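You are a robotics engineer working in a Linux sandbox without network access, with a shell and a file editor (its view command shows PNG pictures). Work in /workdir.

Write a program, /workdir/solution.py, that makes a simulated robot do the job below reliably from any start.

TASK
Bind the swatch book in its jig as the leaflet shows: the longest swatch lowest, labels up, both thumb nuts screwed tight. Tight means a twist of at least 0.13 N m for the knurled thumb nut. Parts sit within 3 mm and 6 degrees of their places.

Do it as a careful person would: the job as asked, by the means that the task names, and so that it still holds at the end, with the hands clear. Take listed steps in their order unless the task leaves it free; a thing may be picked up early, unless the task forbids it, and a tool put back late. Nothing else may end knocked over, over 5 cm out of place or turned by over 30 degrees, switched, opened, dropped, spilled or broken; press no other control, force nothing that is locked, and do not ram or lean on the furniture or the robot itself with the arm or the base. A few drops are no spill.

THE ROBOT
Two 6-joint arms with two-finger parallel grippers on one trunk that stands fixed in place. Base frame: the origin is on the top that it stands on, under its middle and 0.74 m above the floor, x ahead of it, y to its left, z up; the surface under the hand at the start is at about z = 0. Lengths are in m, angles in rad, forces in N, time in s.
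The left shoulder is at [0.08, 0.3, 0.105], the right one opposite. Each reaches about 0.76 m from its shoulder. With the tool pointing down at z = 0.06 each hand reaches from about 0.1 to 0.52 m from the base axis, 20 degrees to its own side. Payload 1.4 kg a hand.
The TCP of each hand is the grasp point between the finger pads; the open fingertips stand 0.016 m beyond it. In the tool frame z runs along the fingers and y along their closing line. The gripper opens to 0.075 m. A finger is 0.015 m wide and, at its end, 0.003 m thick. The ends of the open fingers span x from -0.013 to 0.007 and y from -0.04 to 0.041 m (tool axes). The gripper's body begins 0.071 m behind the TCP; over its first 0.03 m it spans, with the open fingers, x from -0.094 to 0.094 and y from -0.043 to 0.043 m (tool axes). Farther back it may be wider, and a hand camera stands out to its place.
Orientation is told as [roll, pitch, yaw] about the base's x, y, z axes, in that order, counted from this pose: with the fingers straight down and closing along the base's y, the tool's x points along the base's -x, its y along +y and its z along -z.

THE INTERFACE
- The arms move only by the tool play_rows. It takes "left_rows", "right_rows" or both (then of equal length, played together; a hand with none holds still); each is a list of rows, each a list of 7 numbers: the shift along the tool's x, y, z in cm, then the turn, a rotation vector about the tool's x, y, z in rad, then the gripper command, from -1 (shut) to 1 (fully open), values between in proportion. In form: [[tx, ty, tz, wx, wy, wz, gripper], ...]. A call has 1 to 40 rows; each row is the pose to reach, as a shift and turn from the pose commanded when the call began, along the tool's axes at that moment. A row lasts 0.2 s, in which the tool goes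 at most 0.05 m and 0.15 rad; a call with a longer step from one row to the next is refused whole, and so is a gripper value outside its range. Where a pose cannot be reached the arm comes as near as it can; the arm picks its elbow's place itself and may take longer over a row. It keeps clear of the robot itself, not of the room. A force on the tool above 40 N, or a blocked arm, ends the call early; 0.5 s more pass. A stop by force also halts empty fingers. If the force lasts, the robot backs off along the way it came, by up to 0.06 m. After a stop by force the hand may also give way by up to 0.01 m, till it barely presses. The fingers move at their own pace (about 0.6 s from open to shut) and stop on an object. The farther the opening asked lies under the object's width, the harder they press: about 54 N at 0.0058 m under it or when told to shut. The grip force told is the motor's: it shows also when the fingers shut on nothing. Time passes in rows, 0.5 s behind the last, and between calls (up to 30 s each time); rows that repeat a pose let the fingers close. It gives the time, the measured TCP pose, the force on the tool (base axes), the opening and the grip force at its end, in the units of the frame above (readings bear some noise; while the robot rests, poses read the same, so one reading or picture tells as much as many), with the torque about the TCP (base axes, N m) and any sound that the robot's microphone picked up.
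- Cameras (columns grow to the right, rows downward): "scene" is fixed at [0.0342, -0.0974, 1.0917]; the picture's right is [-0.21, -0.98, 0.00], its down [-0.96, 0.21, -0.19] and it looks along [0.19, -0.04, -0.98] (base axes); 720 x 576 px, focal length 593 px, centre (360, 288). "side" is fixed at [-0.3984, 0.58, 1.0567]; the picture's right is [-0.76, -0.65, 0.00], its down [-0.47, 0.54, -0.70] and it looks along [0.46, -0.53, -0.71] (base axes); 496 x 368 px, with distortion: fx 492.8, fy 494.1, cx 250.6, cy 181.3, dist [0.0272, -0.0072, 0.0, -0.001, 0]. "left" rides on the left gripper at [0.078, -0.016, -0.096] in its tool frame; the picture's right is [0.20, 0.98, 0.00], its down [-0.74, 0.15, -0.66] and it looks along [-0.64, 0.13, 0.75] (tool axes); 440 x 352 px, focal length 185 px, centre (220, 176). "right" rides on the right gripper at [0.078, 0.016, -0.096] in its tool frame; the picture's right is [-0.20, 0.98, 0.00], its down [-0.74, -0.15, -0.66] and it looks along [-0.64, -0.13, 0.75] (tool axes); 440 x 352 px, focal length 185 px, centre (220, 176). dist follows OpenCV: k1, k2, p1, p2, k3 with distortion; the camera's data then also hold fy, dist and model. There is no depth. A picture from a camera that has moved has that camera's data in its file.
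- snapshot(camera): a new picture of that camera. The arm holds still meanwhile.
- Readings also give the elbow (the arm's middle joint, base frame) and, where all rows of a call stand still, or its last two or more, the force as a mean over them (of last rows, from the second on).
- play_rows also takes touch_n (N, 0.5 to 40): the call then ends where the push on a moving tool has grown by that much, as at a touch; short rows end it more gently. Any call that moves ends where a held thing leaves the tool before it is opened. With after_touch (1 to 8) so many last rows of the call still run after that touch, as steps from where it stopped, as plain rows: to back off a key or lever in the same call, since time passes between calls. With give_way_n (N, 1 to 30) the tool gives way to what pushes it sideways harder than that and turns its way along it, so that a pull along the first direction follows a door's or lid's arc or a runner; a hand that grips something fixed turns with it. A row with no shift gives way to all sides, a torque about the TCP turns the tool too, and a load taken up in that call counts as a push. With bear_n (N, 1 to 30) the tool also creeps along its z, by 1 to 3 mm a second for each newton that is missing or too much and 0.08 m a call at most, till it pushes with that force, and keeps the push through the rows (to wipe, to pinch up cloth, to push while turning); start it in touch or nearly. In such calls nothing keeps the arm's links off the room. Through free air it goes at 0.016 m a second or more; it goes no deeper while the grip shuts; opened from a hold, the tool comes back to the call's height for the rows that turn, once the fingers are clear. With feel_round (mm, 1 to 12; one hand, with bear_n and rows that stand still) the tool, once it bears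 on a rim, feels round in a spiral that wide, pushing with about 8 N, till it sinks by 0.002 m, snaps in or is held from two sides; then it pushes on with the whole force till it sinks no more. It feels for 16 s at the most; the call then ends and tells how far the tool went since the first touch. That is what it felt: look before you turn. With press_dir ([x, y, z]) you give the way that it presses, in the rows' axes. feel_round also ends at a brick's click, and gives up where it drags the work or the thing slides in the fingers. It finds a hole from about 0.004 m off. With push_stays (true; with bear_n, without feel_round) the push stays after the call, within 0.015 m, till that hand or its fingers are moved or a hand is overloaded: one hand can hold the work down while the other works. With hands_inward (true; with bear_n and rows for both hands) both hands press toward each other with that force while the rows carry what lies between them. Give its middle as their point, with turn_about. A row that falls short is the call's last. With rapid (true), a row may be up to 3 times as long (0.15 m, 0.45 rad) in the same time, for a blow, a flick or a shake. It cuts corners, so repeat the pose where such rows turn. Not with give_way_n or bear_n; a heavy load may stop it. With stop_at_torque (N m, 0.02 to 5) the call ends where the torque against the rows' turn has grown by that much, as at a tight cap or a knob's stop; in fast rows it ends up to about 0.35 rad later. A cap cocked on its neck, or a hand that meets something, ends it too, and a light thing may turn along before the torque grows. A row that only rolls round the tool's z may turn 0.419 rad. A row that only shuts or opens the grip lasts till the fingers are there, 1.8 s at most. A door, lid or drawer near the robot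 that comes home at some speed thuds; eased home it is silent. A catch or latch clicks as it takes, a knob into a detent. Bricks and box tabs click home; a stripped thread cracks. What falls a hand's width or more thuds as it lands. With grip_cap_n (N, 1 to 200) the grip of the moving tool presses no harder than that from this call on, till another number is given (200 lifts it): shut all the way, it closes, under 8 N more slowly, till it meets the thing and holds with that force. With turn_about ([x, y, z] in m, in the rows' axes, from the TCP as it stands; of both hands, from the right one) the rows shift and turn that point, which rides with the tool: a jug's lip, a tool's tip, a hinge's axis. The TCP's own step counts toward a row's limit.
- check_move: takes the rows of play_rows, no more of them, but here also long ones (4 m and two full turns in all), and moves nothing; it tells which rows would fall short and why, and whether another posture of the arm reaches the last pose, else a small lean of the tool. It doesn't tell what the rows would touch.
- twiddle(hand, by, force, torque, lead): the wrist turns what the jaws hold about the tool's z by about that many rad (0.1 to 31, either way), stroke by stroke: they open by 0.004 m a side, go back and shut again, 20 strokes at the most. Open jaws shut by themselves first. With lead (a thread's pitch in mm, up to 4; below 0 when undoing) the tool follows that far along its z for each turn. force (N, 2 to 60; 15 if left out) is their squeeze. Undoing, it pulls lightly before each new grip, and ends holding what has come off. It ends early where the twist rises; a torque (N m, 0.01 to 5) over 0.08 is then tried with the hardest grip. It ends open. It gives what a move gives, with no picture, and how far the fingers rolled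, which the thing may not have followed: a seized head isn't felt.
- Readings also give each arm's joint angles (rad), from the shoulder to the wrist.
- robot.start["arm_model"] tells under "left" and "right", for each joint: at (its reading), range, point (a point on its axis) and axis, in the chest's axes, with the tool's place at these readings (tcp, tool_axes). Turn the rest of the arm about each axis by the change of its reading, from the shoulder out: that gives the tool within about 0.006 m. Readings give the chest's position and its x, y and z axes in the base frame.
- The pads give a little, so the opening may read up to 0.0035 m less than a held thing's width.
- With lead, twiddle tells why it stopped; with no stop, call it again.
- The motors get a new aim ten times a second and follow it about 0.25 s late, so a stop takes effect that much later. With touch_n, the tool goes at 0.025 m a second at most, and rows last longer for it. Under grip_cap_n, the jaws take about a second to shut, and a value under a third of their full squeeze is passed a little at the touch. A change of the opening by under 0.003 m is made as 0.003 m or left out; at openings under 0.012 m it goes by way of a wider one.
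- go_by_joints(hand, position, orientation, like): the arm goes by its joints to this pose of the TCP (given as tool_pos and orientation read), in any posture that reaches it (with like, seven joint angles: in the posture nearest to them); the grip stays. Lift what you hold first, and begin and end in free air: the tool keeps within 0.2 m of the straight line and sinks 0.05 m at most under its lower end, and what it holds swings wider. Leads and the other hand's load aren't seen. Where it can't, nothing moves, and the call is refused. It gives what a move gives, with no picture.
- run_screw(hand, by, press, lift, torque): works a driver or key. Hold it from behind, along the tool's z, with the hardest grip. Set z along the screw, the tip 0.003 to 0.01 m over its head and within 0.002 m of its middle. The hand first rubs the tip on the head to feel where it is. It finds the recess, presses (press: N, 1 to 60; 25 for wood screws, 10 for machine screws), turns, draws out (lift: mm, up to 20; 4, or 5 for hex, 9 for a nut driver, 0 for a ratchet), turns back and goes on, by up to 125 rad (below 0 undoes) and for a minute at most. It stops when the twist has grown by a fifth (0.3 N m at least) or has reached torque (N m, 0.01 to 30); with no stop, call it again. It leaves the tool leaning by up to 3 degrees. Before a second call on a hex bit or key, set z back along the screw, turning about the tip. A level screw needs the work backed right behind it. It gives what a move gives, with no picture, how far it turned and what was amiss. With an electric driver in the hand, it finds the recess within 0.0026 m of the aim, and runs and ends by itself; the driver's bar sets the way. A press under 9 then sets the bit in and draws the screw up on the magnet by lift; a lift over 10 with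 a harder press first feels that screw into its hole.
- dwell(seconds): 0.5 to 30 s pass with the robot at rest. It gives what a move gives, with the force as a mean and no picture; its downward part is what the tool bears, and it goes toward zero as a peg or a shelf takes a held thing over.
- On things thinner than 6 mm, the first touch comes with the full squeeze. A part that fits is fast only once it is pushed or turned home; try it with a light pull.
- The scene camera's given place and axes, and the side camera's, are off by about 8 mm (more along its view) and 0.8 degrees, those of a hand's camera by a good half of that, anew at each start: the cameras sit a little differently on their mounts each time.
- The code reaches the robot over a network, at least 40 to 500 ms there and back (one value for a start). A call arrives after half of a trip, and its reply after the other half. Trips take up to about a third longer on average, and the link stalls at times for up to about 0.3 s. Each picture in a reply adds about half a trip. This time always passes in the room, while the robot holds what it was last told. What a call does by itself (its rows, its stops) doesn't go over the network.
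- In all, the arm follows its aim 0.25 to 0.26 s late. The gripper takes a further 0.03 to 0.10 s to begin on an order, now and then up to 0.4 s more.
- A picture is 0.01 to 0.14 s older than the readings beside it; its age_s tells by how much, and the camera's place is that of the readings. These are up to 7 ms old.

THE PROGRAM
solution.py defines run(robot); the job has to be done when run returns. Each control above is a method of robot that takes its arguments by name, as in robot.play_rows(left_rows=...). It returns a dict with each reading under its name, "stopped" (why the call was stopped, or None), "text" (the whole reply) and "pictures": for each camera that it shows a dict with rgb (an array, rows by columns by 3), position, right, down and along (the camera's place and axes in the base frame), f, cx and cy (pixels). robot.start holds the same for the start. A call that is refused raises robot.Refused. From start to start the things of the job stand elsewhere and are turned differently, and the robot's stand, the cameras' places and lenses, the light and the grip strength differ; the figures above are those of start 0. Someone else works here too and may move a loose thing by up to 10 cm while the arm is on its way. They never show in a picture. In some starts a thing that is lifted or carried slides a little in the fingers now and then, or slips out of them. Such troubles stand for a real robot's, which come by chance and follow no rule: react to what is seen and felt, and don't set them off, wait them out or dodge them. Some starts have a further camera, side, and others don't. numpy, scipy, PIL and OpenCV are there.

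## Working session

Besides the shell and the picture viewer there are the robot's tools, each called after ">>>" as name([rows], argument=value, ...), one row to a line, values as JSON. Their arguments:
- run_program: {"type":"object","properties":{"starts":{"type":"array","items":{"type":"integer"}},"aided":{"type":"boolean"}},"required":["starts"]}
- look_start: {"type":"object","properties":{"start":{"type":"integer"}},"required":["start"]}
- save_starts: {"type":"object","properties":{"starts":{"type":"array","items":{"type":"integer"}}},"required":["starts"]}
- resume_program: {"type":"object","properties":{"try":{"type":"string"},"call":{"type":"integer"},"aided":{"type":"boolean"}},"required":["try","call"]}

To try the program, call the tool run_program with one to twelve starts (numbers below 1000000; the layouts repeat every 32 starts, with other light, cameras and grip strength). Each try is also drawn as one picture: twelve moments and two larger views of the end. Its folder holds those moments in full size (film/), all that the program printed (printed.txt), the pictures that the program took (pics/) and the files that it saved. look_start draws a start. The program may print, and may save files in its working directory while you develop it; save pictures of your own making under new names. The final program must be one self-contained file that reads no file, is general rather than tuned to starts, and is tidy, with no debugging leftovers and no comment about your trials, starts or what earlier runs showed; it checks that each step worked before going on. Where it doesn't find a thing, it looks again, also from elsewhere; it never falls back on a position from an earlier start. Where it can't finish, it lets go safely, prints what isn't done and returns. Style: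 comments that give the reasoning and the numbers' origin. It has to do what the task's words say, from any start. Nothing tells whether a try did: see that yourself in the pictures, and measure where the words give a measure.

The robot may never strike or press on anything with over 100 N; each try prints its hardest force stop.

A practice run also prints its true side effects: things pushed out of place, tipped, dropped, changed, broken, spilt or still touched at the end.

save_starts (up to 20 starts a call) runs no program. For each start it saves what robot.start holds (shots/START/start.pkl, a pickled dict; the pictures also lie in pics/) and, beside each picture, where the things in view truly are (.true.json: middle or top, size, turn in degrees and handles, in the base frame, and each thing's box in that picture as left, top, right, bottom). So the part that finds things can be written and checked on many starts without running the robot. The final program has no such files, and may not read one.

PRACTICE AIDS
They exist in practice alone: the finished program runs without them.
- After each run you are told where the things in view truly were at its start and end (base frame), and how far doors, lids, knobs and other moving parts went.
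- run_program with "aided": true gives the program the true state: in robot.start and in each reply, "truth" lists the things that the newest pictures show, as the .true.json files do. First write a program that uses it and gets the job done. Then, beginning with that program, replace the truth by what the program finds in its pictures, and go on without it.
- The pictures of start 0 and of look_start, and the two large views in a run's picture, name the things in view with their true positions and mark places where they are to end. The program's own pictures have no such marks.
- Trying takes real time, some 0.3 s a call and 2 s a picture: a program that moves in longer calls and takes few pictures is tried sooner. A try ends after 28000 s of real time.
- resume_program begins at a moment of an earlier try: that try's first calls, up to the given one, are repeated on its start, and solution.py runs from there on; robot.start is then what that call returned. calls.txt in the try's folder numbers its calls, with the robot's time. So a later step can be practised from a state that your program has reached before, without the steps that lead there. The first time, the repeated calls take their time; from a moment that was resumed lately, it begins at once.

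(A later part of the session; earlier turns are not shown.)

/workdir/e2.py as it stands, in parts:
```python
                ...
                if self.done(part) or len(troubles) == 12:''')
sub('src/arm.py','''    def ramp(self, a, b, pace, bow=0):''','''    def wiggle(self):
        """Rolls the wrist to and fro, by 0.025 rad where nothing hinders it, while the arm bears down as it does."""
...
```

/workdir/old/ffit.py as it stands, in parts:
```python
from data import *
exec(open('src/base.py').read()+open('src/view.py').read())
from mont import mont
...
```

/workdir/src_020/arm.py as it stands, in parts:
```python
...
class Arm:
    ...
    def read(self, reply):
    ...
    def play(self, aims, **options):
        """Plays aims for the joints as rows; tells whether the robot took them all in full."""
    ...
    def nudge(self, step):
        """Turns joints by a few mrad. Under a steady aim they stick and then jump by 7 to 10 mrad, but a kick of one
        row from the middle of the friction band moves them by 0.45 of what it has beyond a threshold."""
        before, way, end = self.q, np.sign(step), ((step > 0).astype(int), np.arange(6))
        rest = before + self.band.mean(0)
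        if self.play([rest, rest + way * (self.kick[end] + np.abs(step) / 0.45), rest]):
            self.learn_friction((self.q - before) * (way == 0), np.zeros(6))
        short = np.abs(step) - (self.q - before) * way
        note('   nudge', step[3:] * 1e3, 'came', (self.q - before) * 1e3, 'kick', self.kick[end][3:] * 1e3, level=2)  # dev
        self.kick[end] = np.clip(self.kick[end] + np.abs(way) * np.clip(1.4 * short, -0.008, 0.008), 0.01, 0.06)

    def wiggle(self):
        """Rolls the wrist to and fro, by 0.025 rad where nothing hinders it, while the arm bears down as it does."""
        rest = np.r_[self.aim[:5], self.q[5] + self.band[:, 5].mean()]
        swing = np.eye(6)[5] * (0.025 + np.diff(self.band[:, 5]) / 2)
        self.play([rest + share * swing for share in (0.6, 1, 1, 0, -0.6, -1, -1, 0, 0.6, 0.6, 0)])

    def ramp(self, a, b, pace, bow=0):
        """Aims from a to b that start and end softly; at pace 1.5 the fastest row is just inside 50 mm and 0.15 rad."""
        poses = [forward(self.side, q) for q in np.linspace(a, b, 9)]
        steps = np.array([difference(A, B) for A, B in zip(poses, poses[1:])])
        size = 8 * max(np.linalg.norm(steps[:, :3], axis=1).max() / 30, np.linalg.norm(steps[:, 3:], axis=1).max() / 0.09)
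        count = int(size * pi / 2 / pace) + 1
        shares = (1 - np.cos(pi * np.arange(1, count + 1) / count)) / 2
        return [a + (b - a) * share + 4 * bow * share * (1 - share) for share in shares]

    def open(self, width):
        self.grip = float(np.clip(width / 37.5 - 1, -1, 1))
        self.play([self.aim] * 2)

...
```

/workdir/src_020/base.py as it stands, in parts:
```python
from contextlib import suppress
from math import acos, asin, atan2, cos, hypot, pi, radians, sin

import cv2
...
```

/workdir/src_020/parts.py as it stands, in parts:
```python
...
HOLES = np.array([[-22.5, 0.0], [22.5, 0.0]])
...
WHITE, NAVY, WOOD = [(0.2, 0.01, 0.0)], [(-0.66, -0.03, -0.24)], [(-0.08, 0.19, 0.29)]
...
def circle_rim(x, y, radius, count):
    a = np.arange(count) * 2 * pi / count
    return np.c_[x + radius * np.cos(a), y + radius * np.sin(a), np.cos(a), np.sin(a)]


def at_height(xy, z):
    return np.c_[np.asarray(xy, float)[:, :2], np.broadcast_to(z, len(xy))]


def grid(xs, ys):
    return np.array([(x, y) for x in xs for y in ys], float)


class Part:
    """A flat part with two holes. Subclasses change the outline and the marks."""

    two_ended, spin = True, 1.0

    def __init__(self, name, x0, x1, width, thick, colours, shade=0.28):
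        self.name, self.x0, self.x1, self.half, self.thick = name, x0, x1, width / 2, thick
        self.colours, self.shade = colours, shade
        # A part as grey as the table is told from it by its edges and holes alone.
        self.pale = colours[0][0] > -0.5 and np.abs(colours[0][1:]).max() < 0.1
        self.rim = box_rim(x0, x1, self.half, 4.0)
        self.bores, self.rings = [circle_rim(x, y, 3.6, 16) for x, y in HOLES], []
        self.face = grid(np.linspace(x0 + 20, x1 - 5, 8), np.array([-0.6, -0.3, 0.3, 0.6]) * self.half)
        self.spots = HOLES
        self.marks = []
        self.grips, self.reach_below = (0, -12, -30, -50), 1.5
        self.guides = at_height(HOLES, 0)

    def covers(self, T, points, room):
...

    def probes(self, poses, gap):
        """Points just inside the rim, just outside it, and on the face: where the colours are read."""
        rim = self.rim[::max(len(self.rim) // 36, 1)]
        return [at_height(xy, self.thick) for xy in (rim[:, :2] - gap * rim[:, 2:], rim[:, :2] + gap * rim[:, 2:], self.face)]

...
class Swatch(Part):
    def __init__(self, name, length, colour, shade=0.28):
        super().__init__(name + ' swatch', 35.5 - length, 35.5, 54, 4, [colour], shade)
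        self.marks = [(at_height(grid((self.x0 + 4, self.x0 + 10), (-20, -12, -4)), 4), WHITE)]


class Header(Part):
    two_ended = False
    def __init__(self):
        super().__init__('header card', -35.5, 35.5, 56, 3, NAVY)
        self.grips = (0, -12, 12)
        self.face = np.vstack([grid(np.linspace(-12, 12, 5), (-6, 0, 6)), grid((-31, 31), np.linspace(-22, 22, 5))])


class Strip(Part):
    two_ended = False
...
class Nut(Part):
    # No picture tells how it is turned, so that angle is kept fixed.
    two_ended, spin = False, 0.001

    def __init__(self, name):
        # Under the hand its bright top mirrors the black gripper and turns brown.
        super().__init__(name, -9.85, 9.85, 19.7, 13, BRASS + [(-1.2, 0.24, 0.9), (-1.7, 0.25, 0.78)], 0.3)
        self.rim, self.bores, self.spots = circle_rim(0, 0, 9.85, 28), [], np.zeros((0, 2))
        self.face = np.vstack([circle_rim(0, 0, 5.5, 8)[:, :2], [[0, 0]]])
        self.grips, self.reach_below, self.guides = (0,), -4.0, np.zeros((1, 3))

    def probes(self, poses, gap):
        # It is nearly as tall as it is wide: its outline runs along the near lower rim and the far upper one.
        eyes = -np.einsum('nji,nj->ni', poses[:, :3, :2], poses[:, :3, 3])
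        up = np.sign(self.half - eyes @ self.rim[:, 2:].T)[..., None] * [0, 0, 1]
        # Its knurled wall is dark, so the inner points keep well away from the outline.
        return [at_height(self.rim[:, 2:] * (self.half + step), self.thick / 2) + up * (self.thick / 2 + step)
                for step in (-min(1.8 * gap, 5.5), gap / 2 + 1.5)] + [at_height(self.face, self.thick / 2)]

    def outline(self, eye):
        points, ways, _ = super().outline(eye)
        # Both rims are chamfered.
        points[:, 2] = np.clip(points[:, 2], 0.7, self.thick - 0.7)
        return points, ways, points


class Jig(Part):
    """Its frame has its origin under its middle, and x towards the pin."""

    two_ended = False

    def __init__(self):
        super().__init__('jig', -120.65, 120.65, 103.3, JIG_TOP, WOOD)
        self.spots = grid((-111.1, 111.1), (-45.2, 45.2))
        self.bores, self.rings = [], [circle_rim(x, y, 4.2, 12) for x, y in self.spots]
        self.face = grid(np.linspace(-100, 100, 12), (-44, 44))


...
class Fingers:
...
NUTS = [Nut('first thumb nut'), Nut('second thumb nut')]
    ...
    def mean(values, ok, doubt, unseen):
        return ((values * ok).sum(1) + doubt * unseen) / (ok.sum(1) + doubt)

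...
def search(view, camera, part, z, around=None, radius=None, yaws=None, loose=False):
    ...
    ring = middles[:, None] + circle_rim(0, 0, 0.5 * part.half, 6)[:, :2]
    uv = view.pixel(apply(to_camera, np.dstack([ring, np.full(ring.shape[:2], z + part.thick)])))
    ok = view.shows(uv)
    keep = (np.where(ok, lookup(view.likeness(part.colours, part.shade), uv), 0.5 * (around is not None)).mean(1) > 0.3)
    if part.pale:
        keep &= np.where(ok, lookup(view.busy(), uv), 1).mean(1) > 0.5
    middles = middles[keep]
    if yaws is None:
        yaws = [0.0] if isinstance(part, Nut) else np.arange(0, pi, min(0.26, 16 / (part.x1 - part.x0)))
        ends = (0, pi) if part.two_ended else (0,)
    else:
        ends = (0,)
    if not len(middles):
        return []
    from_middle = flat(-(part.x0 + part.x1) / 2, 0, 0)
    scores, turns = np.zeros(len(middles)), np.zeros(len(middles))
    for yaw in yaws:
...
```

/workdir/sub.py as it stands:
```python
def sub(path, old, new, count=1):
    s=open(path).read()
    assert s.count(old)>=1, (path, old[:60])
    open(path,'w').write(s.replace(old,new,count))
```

View /workdir/v/a.png

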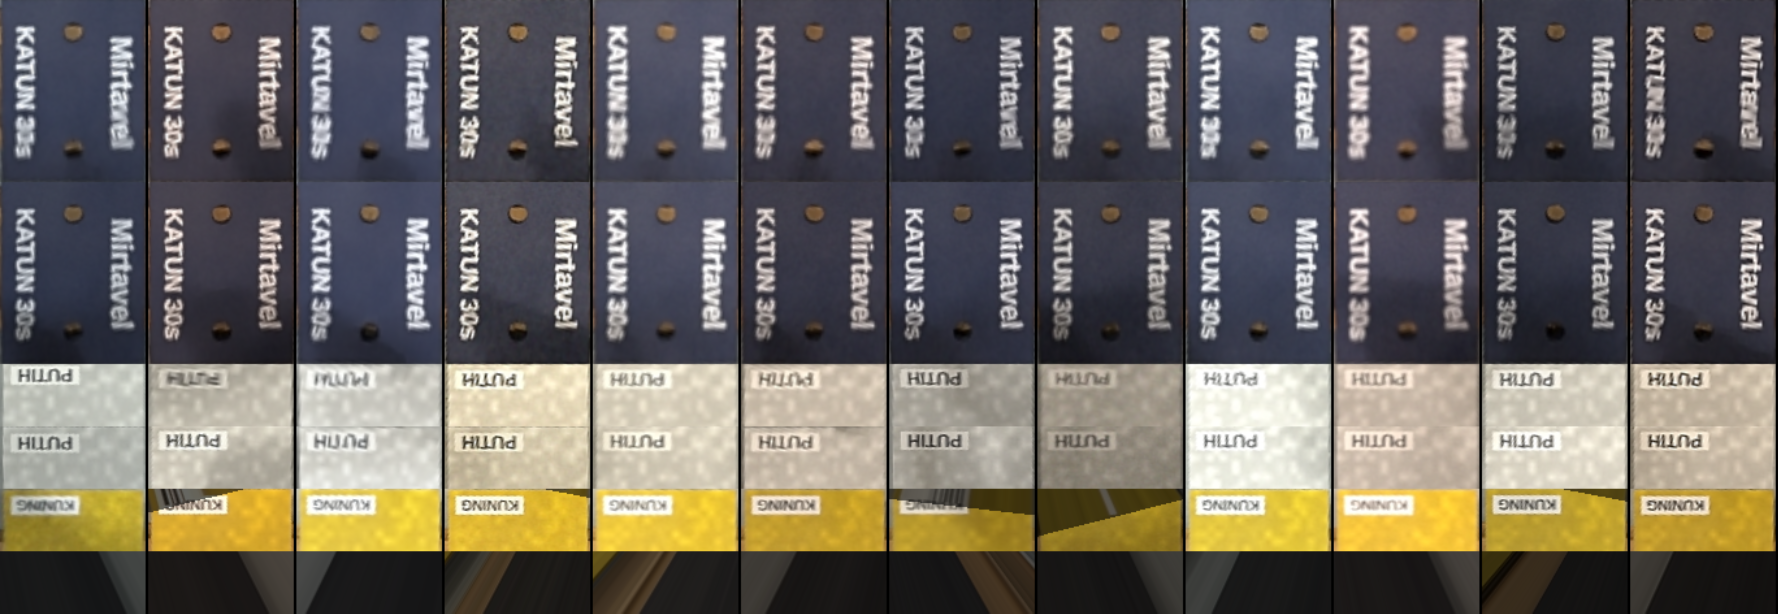

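```bash
cd /workdir && cat > e1.py <<'E'
from sub import sub
# ---- base
sub('src/base.py',"from contextlib import suppress\n","from contextlib import suppress\nfrom copy import copy\n")
# ---- parts
p='src/parts.py'
sub(p,'''    two_ended, spin = True, 1.0

    def __init__(self, name, x0, x1, width, thick, colours, shade=0.28):
        self.name, self.x0, self.x1, self.half, self.thick = name, x0, x1, width / 2, thick
''','''    two_ended, turns, freedom = True, (0, pi), np.ones(6)
    # The angle by which a part that lies the wrong way up has to be tipped before it topples.
    tip = 0.0

    def __init__(self, name, x0, x1, width, thick, colours, shade=0.28):
        self.name, self.x0, self.x1, self.half, self.thick = name, x0, x1, width / 2, thick
        self.upright, self.widths = self, (width,)
''')
sub(p,'''        self.marks = []
        self.grips, self.reach_below = (0, -12, -30, -50), 1.5
        self.guides = at_height(HOLES, 0)
''','''        self.marks, self.print = [], None
        self.grips, self.reach_below = (0, -12, -30, -50), 1.5
        self.guides = at_height(HOLES, 0)

    def __eq__(self, other):
        """A part stays the same part whichever way up it lies."""
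        return isinstance(other, Part) and self.name == other.name

    def __hash__(self):
        return hash(self.name)

    def face_down(self):
        """The card on its face. It is taken by one end and stood on the other, 11 degrees past upright."""
        card = copy(self)
        card.tip, card.marks, card.grips = radians(101), [], (self.x0 + 8, self.x1 - 8) + self.grips
        return card
''')
sub(p,'''        self.marks = [(at_height(grid((self.x0 + 4, self.x0 + 10), (-20, -12, -4)), 4), WHITE)]
''','''        self.marks = [(at_height(grid((self.x0 + 4, self.x0 + 10), (-20, -12, -4)), 4), WHITE)]
        # Points on the lettering, and the way from each to the plain face.
        self.print = grid(self.x0 + np.arange(4.5, 8), np.arange(-20, -1)), (10, 0)
''')
sub(p,'''grid((-31, 31), np.linspace(-22, 22, 5))])
''','''grid((-31, 31), np.linspace(-22, 22, 5))])
        # Of its two lines of print only the one at -y is long enough to reach these ends.
        self.print, self.print_ends = [(grid(xs, (-21, -19, -17)), (0, 9)) for xs in (range(-18, 19), (-24.5, -23.5, 24, 25))]
''')
sub(p,'''    # No picture tells how it is turned, so that angle is kept fixed.
    two_ended, spin = False, 0.001
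''','''    # No picture tells how it is turned, and hardly how it is tilted, so these angles are kept fixed.
    two_ended, turns, freedom = False, np.arange(12) * pi / 6, np.repeat((1, 0.001), 3)
''')
sub(p,'''    def probes(self, poses, gap):
        # It is nearly as tall''','''    def face_down(self):
        """The nut with its bore up. By its proportions it topples on to its side from 57 degrees."""
        nut = copy(self)
        nut.tip = radians(72)
        return nut

    def probes(self, poses, gap):
        # It is nearly as tall''')
sub(p,'''class Jig(Part):''','''class NutOnSide(Part):
    """A nut that lies on its knurl, with its bore towards x. It topples on to that face from 33 degrees."""

    two_ended, turns, freedom, tip = False, np.arange(4) * pi / 2, np.array([1, 1, 1, 0.001, 0.001, 1]), radians(60)

    def __init__(self, nut):
        super().__init__(nut.name, -nut.thick / 2, nut.thick / 2, 2 * nut.half, 2 * nut.half, nut.colours, nut.shade)
        self.upright, self.widths, self.face, self.spots = nut, (2 * nut.half, nut.thick), nut.face, nut.spots
        self.grips, self.reach_below, self.guides = (0,), -5.0, nut.guides

    def probes(self, poses, gap):
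        return [points + [0, 0, self.half - self.x1] for points in self.upright.probes(poses, gap)]

    def outline(self, eye):
        # A point of a rim is on the outline where just one of the face and the knurl beside it is in sight.
        middle, radial = np.array([0, 0, self.half]), at_height(circle_rim(0, 0, 1, 20), 0)[:, [2, 0, 1]]
        sight = eye - middle
        knurl = radial @ sight > self.half
        ends = [(self.x1 - 0.7) * end * np.eye(3)[0] + self.half * radial[knurl != (end * sight[0] > self.x1)] for end in (1, -1)]
        angles = atan2(sight[2], sight[1]) + np.array([-1, 1]) * acos(min(self.half / hypot(*sight[1:]), 1))
        lines = np.array([(x, self.half * cos(a), self.half * sin(a)) for a in angles for x in np.linspace(-4.5, 4.5, 5)])
        points = np.vstack(ends + [lines]) + middle
        return points, np.vstack([np.cross([1, 0, 0], np.vstack(ends)) / self.half, np.tile([1, 0, 0], (len(lines), 1))]), points


class Jig(Part):''')
sub(p,"yaws = [0.0] if isinstance(part, Nut) else","yaws = [0.0] if part in NUTS else")
# ---- arm
p='src/arm.py'
sub(p,'''        if self.play([rest, rest + way * (self.kick[end] + np.abs(step) / 0.45), rest]):''',
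'''        kick = way * (self.kick[end] + np.abs(step) / 0.45)
        if self.play([rest, rest + kick / max(np.linalg.norm(kick) / 0.13, 1), rest]):''')
s=open(p).read(); a=s.index('    def wiggle'); b=s.index('    def ramp')
open(p,'w').write(s[:a]+'''    def shake(self):
        """Swings the wrist in small loops while the arm bears down as it does. A part that has caught on the chamfer
        of a post or the edge of a fence then slides home, from up to 1.5 mm off."""
        rest = np.r_[self.aim[:3], self.q[3:] + self.band[:, 3:].mean(0)]
        size = (self.band[1, 3:] - self.band[0, 3:]) / 2 + (0.035, 0.05, 0.025)
        self.play([rest] + [rest + np.r_[0, 0, 0, size * (cos(a), sin(a), cos(1.5 * a))] for a in np.arange(1, 13) * pi / 3] + [rest])

'''+s[b:])
E
python e1.py && grep -n "spin" src/*.py
```

```text
src/eyes.py:147:            self.belief.restart(part.name, flat(*T[:2, 3], z, yaw), sigmas(40, height, tilt * part.spin, 0.3 * part.spin))
src/eyes.py:190:            self.belief.restart(part.name, arm.camera() @ fit.T, sigmas(20, 8, 0.1 * part.spin, 0.3 * part.spin))
src/job.py:311:        self.belief.restart('held', held, np.array([0.8, 0.4, 0.8, 0.008, 0.02, 0.01 * part.spin]))
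src/job.py:344:        self.belief.restart(part.name, pose(spot[:3, :3], (*T[:2, 3], spot[2, 3])), sigmas(5, 0.5, 0.005 * part.spin, 0.05 * part.spin))
```

```bash
cd /workdir && grep DITHER runs/021_start76/notes.txt | awk '{print $4,$7,$8,$9,$10,$11,$12}' | sort | column -c 200; grep -hE "  set |PUT .*nut" runs/020_*/notes.txt | cut -c1-90 | paste - - | cut -c1-150 | head -30
```

```text
1 475   set [-0.23 0.44 -0.26 0.76 0.98 -0.07]	0 480 PUT first thumb nut 0.00 0.00 [1.64 1.03 -3.0]
1 599   set [0.32 -0.16 -1.84 0.59 0.58 0.00]	0 604 PUT second thumb nut 0.00 0.00 [0.89 1.40 -2.5]
1 655   set [0.08 0.06 -1.86 -0.29 0.81 0.30]	0 660 PUT first thumb nut 0.00 0.00 [-0.86 1.02 -2.6]
1 813   set [0.22 0.02 -2.4 -0.26 0.65 -0.87]	0 818 PUT second thumb nut 0.00 0.00 [-1.13 2.5 -3.3]
1 531   set [0.52 -0.31 -1.25 0.51 1.11 -0.23]	0 536 PUT first thumb nut 0.00 0.00 [-0.77 1.79 -2.3]
1 690   set [-0.10 -0.04 -0.77 0.40 0.31 -0.18]	0 695 PUT second thumb nut 0.00 0.00 [-0.04 1.20 -3.4]
1 496   set [0.31 -0.20 -2.0 -0.34 0.26 0.41]	0 501 PUT first thumb nut 0.00 0.00 [1.72 2.2 -3.0]
1 708   set [0.29 -0.30 -2.1 -0.34 -0.07 0.05]	0 713 PUT second thumb nut 0.00 0.00 [1.97 2.6 -3.0]
1 753   set [-0.07 0.32 -1.89 -0.30 1.42 -0.27]	0 758 PUT second thumb nut 1.50 0.00 [1.79 2.4 -2.8]
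1 495   set [0.29 0.03 -2.2 0.32 1.29 0.25]	0 500 PUT first thumb nut 0.00 0.00 [0.80 1.78 -3.4]
1 677   set [0.16 0.03 -2.3 0.04 0.97 0.22]	0 682 PUT second thumb nut 0.00 0.00 [1.86 2.6 -2.6]
1 722   set [0.22 0.42 -1.66 -1.43 0.76 0.76]	0 727 PUT second thumb nut 1.50 0.00 [1.78 2.4 -2.7]
1 470   set [0.59 -0.69 -1.88 -2.5 1.49 0.50]	0 475 PUT first thumb nut 0.00 0.00 [0.38 1.05 -5.7]
1 782   set [0.67 0.29 -2.4 0.71 -0.31 -0.23]	0 787 PUT second thumb nut 0.00 0.00 [0.81 1.24 -3.5]
1 421   set [0.69 -0.27 3.5 0.32 -0.51 -0.22]	0 426 PUT first thumb nut 0.00 0.00 [-0.54 2.0 -2.8]
1 615   set [-0.87 -0.04 -0.44 -0.30 0.94 0.11]	0 620 PUT second thumb nut 0.00 0.00 [1.72 1.85 -3.2]
1 702   set [1.01 -0.43 -0.55 -1.07 -0.22 -0.10]	1 746   set [1.31 -0.55 -0.56 0.18 -0.78 -0.43]
1 763   set [2.2 -1.37 2.4 -0.28 -1.58 -0.18]	1 808   set [0.74 -0.35 -0.53 4.5 4.4 -3.7]
1 830   set [0.68 -0.96 -0.28 -0.26 -0.15 -0.53]	1 852   set [1.42 -0.70 -0.33 -0.06 -0.26 -0.69]
1 897   set [2.3 -0.89 2.5 4.3 2.7 -3.7]	1 920   set [3.2 -0.43 3.9 1.56 -0.25 0.09]
1 942   set [2.5 -1.13 -0.65 -0.35 0.31 -0.55]	1 971   set [3.0 1.97 5.0 2.0 -0.60 -1.02]
1 1156   set [0.24 -0.44 0.51 -0.67 -0.11 -0.58]	0 1161 PUT second thumb nut 0.00 0.00 [-1.35 2.6 -1.79]
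1 449   set [0.86 -0.01 -1.57 -0.89 -0.13 -0.01]	0 454 PUT first thumb nut 0.00 0.00 [0.50 2.2 -2.6]
1 586   set [0.40 -0.88 -1.51 -0.43 0.86 -0.10]	0 591 PUT second thumb nut 0.00 0.00 [0.51 1.20 -2.9]bash: column: command not found
```

```bash
cd /workdir && grep DITHER runs/021_start76/notes.txt | awk '{print $4,$7,$8,$9,$10,$11,$12}' | sort | paste - - - 
```

```text
0 [-0.56 0.49 -5.7] [-0.56 0.49 -5.7]	0 [-0.94 -0.20 -7.2] [-0.94 -0.20 -7.2]	0 [-2.1 1.62 -2.0] [-2.00 1.57 -1.81]
0 [0.28 -2.6 -1.70] [0.17 -2.5 -1.64]	0 [0.35 1.19 -1.88] [0.28 1.24 -2.0]	0 [0.37 1.81 -1.35] [0.43 1.33 -1.45]
0 [0.42 -0.22 -4.6] [0.11 0.64 -10.5]	0 [0.71 -0.86 -2.0] [1.23 -1.15 -1.85]	0 [1.30 0.67 -1.91] [0.87 1.33 -7.4]
0 [1.60 0.06 -1.89] [2.1 -0.30 -1.33]	0 [2.0 1.43 -0.81] [2.2 1.20 -0.87]	0 [2.2 -0.08 -1.42] [2.6 -0.34 -1.96]
1 [-0.49 2.0 -1.61] [-0.45 2.1 -1.52]	1 [-0.58 2.2 -1.83] [-0.70 1.98 -2.0]	1 [-0.70 0.54 -8.6] [-0.70 0.54 -8.6]
1 [-2.2 -0.01 -1.14] [-1.86 -0.30 -1.43]	1 [0.09 -2.2 -1.67] [0.10 -2.3 -1.75]	1 [0.26 0.46 -6.9] [0.26 0.46 -6.9]
1 [0.54 -1.98 -1.13] [0.47 -1.72 -1.31]	1 [0.98 -2.5 -1.52] [1.31 -2.8 -1.56]	1 [1.40 0.93 -1.41] [0.15 0.47 -5.7]
1 [1.46 1.62 -1.76] [-0.25 1.64 -8.9]	1 [1.74 -1.75 -1.13] [1.76 -2.3 -1.31]	1 [2.6 -0.51 -1.69] [2.9 -0.67 -1.88]
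2 [-0.26 -1.22 -1.77] [-0.04 -1.51 -1.79]	2 [-0.54 2.6 -1.68] [-0.92 0.10 -9.6]	2 [-0.77 0.73 -2.2] [-0.15 -0.57 -7.3]
2 [-0.80 0.50 -2.7] [-0.32 0.08 -8.5]	2 [-1.18 1.05 -2.0] [-1.01 -0.63 -4.6]	2 [-1.76 -0.46 -1.76] [-2.1 -0.32 -1.90]
2 [-2.3 -0.14 -1.23] [-2.1 -0.28 -1.45]	2 [0.51 0.96 -9.3] [0.51 0.96 -9.3]	2 [0.69 -0.69 -2.1] [-0.19 -0.53 -5.4]
2 [1.21 0.10 -2.1] [-0.18 0.36 -8.2]	2 [1.37 -1.46 -1.74] [1.69 -1.77 -1.86]	2 [2.6 -1.26 -1.59] [2.8 -1.39 -1.65]
```

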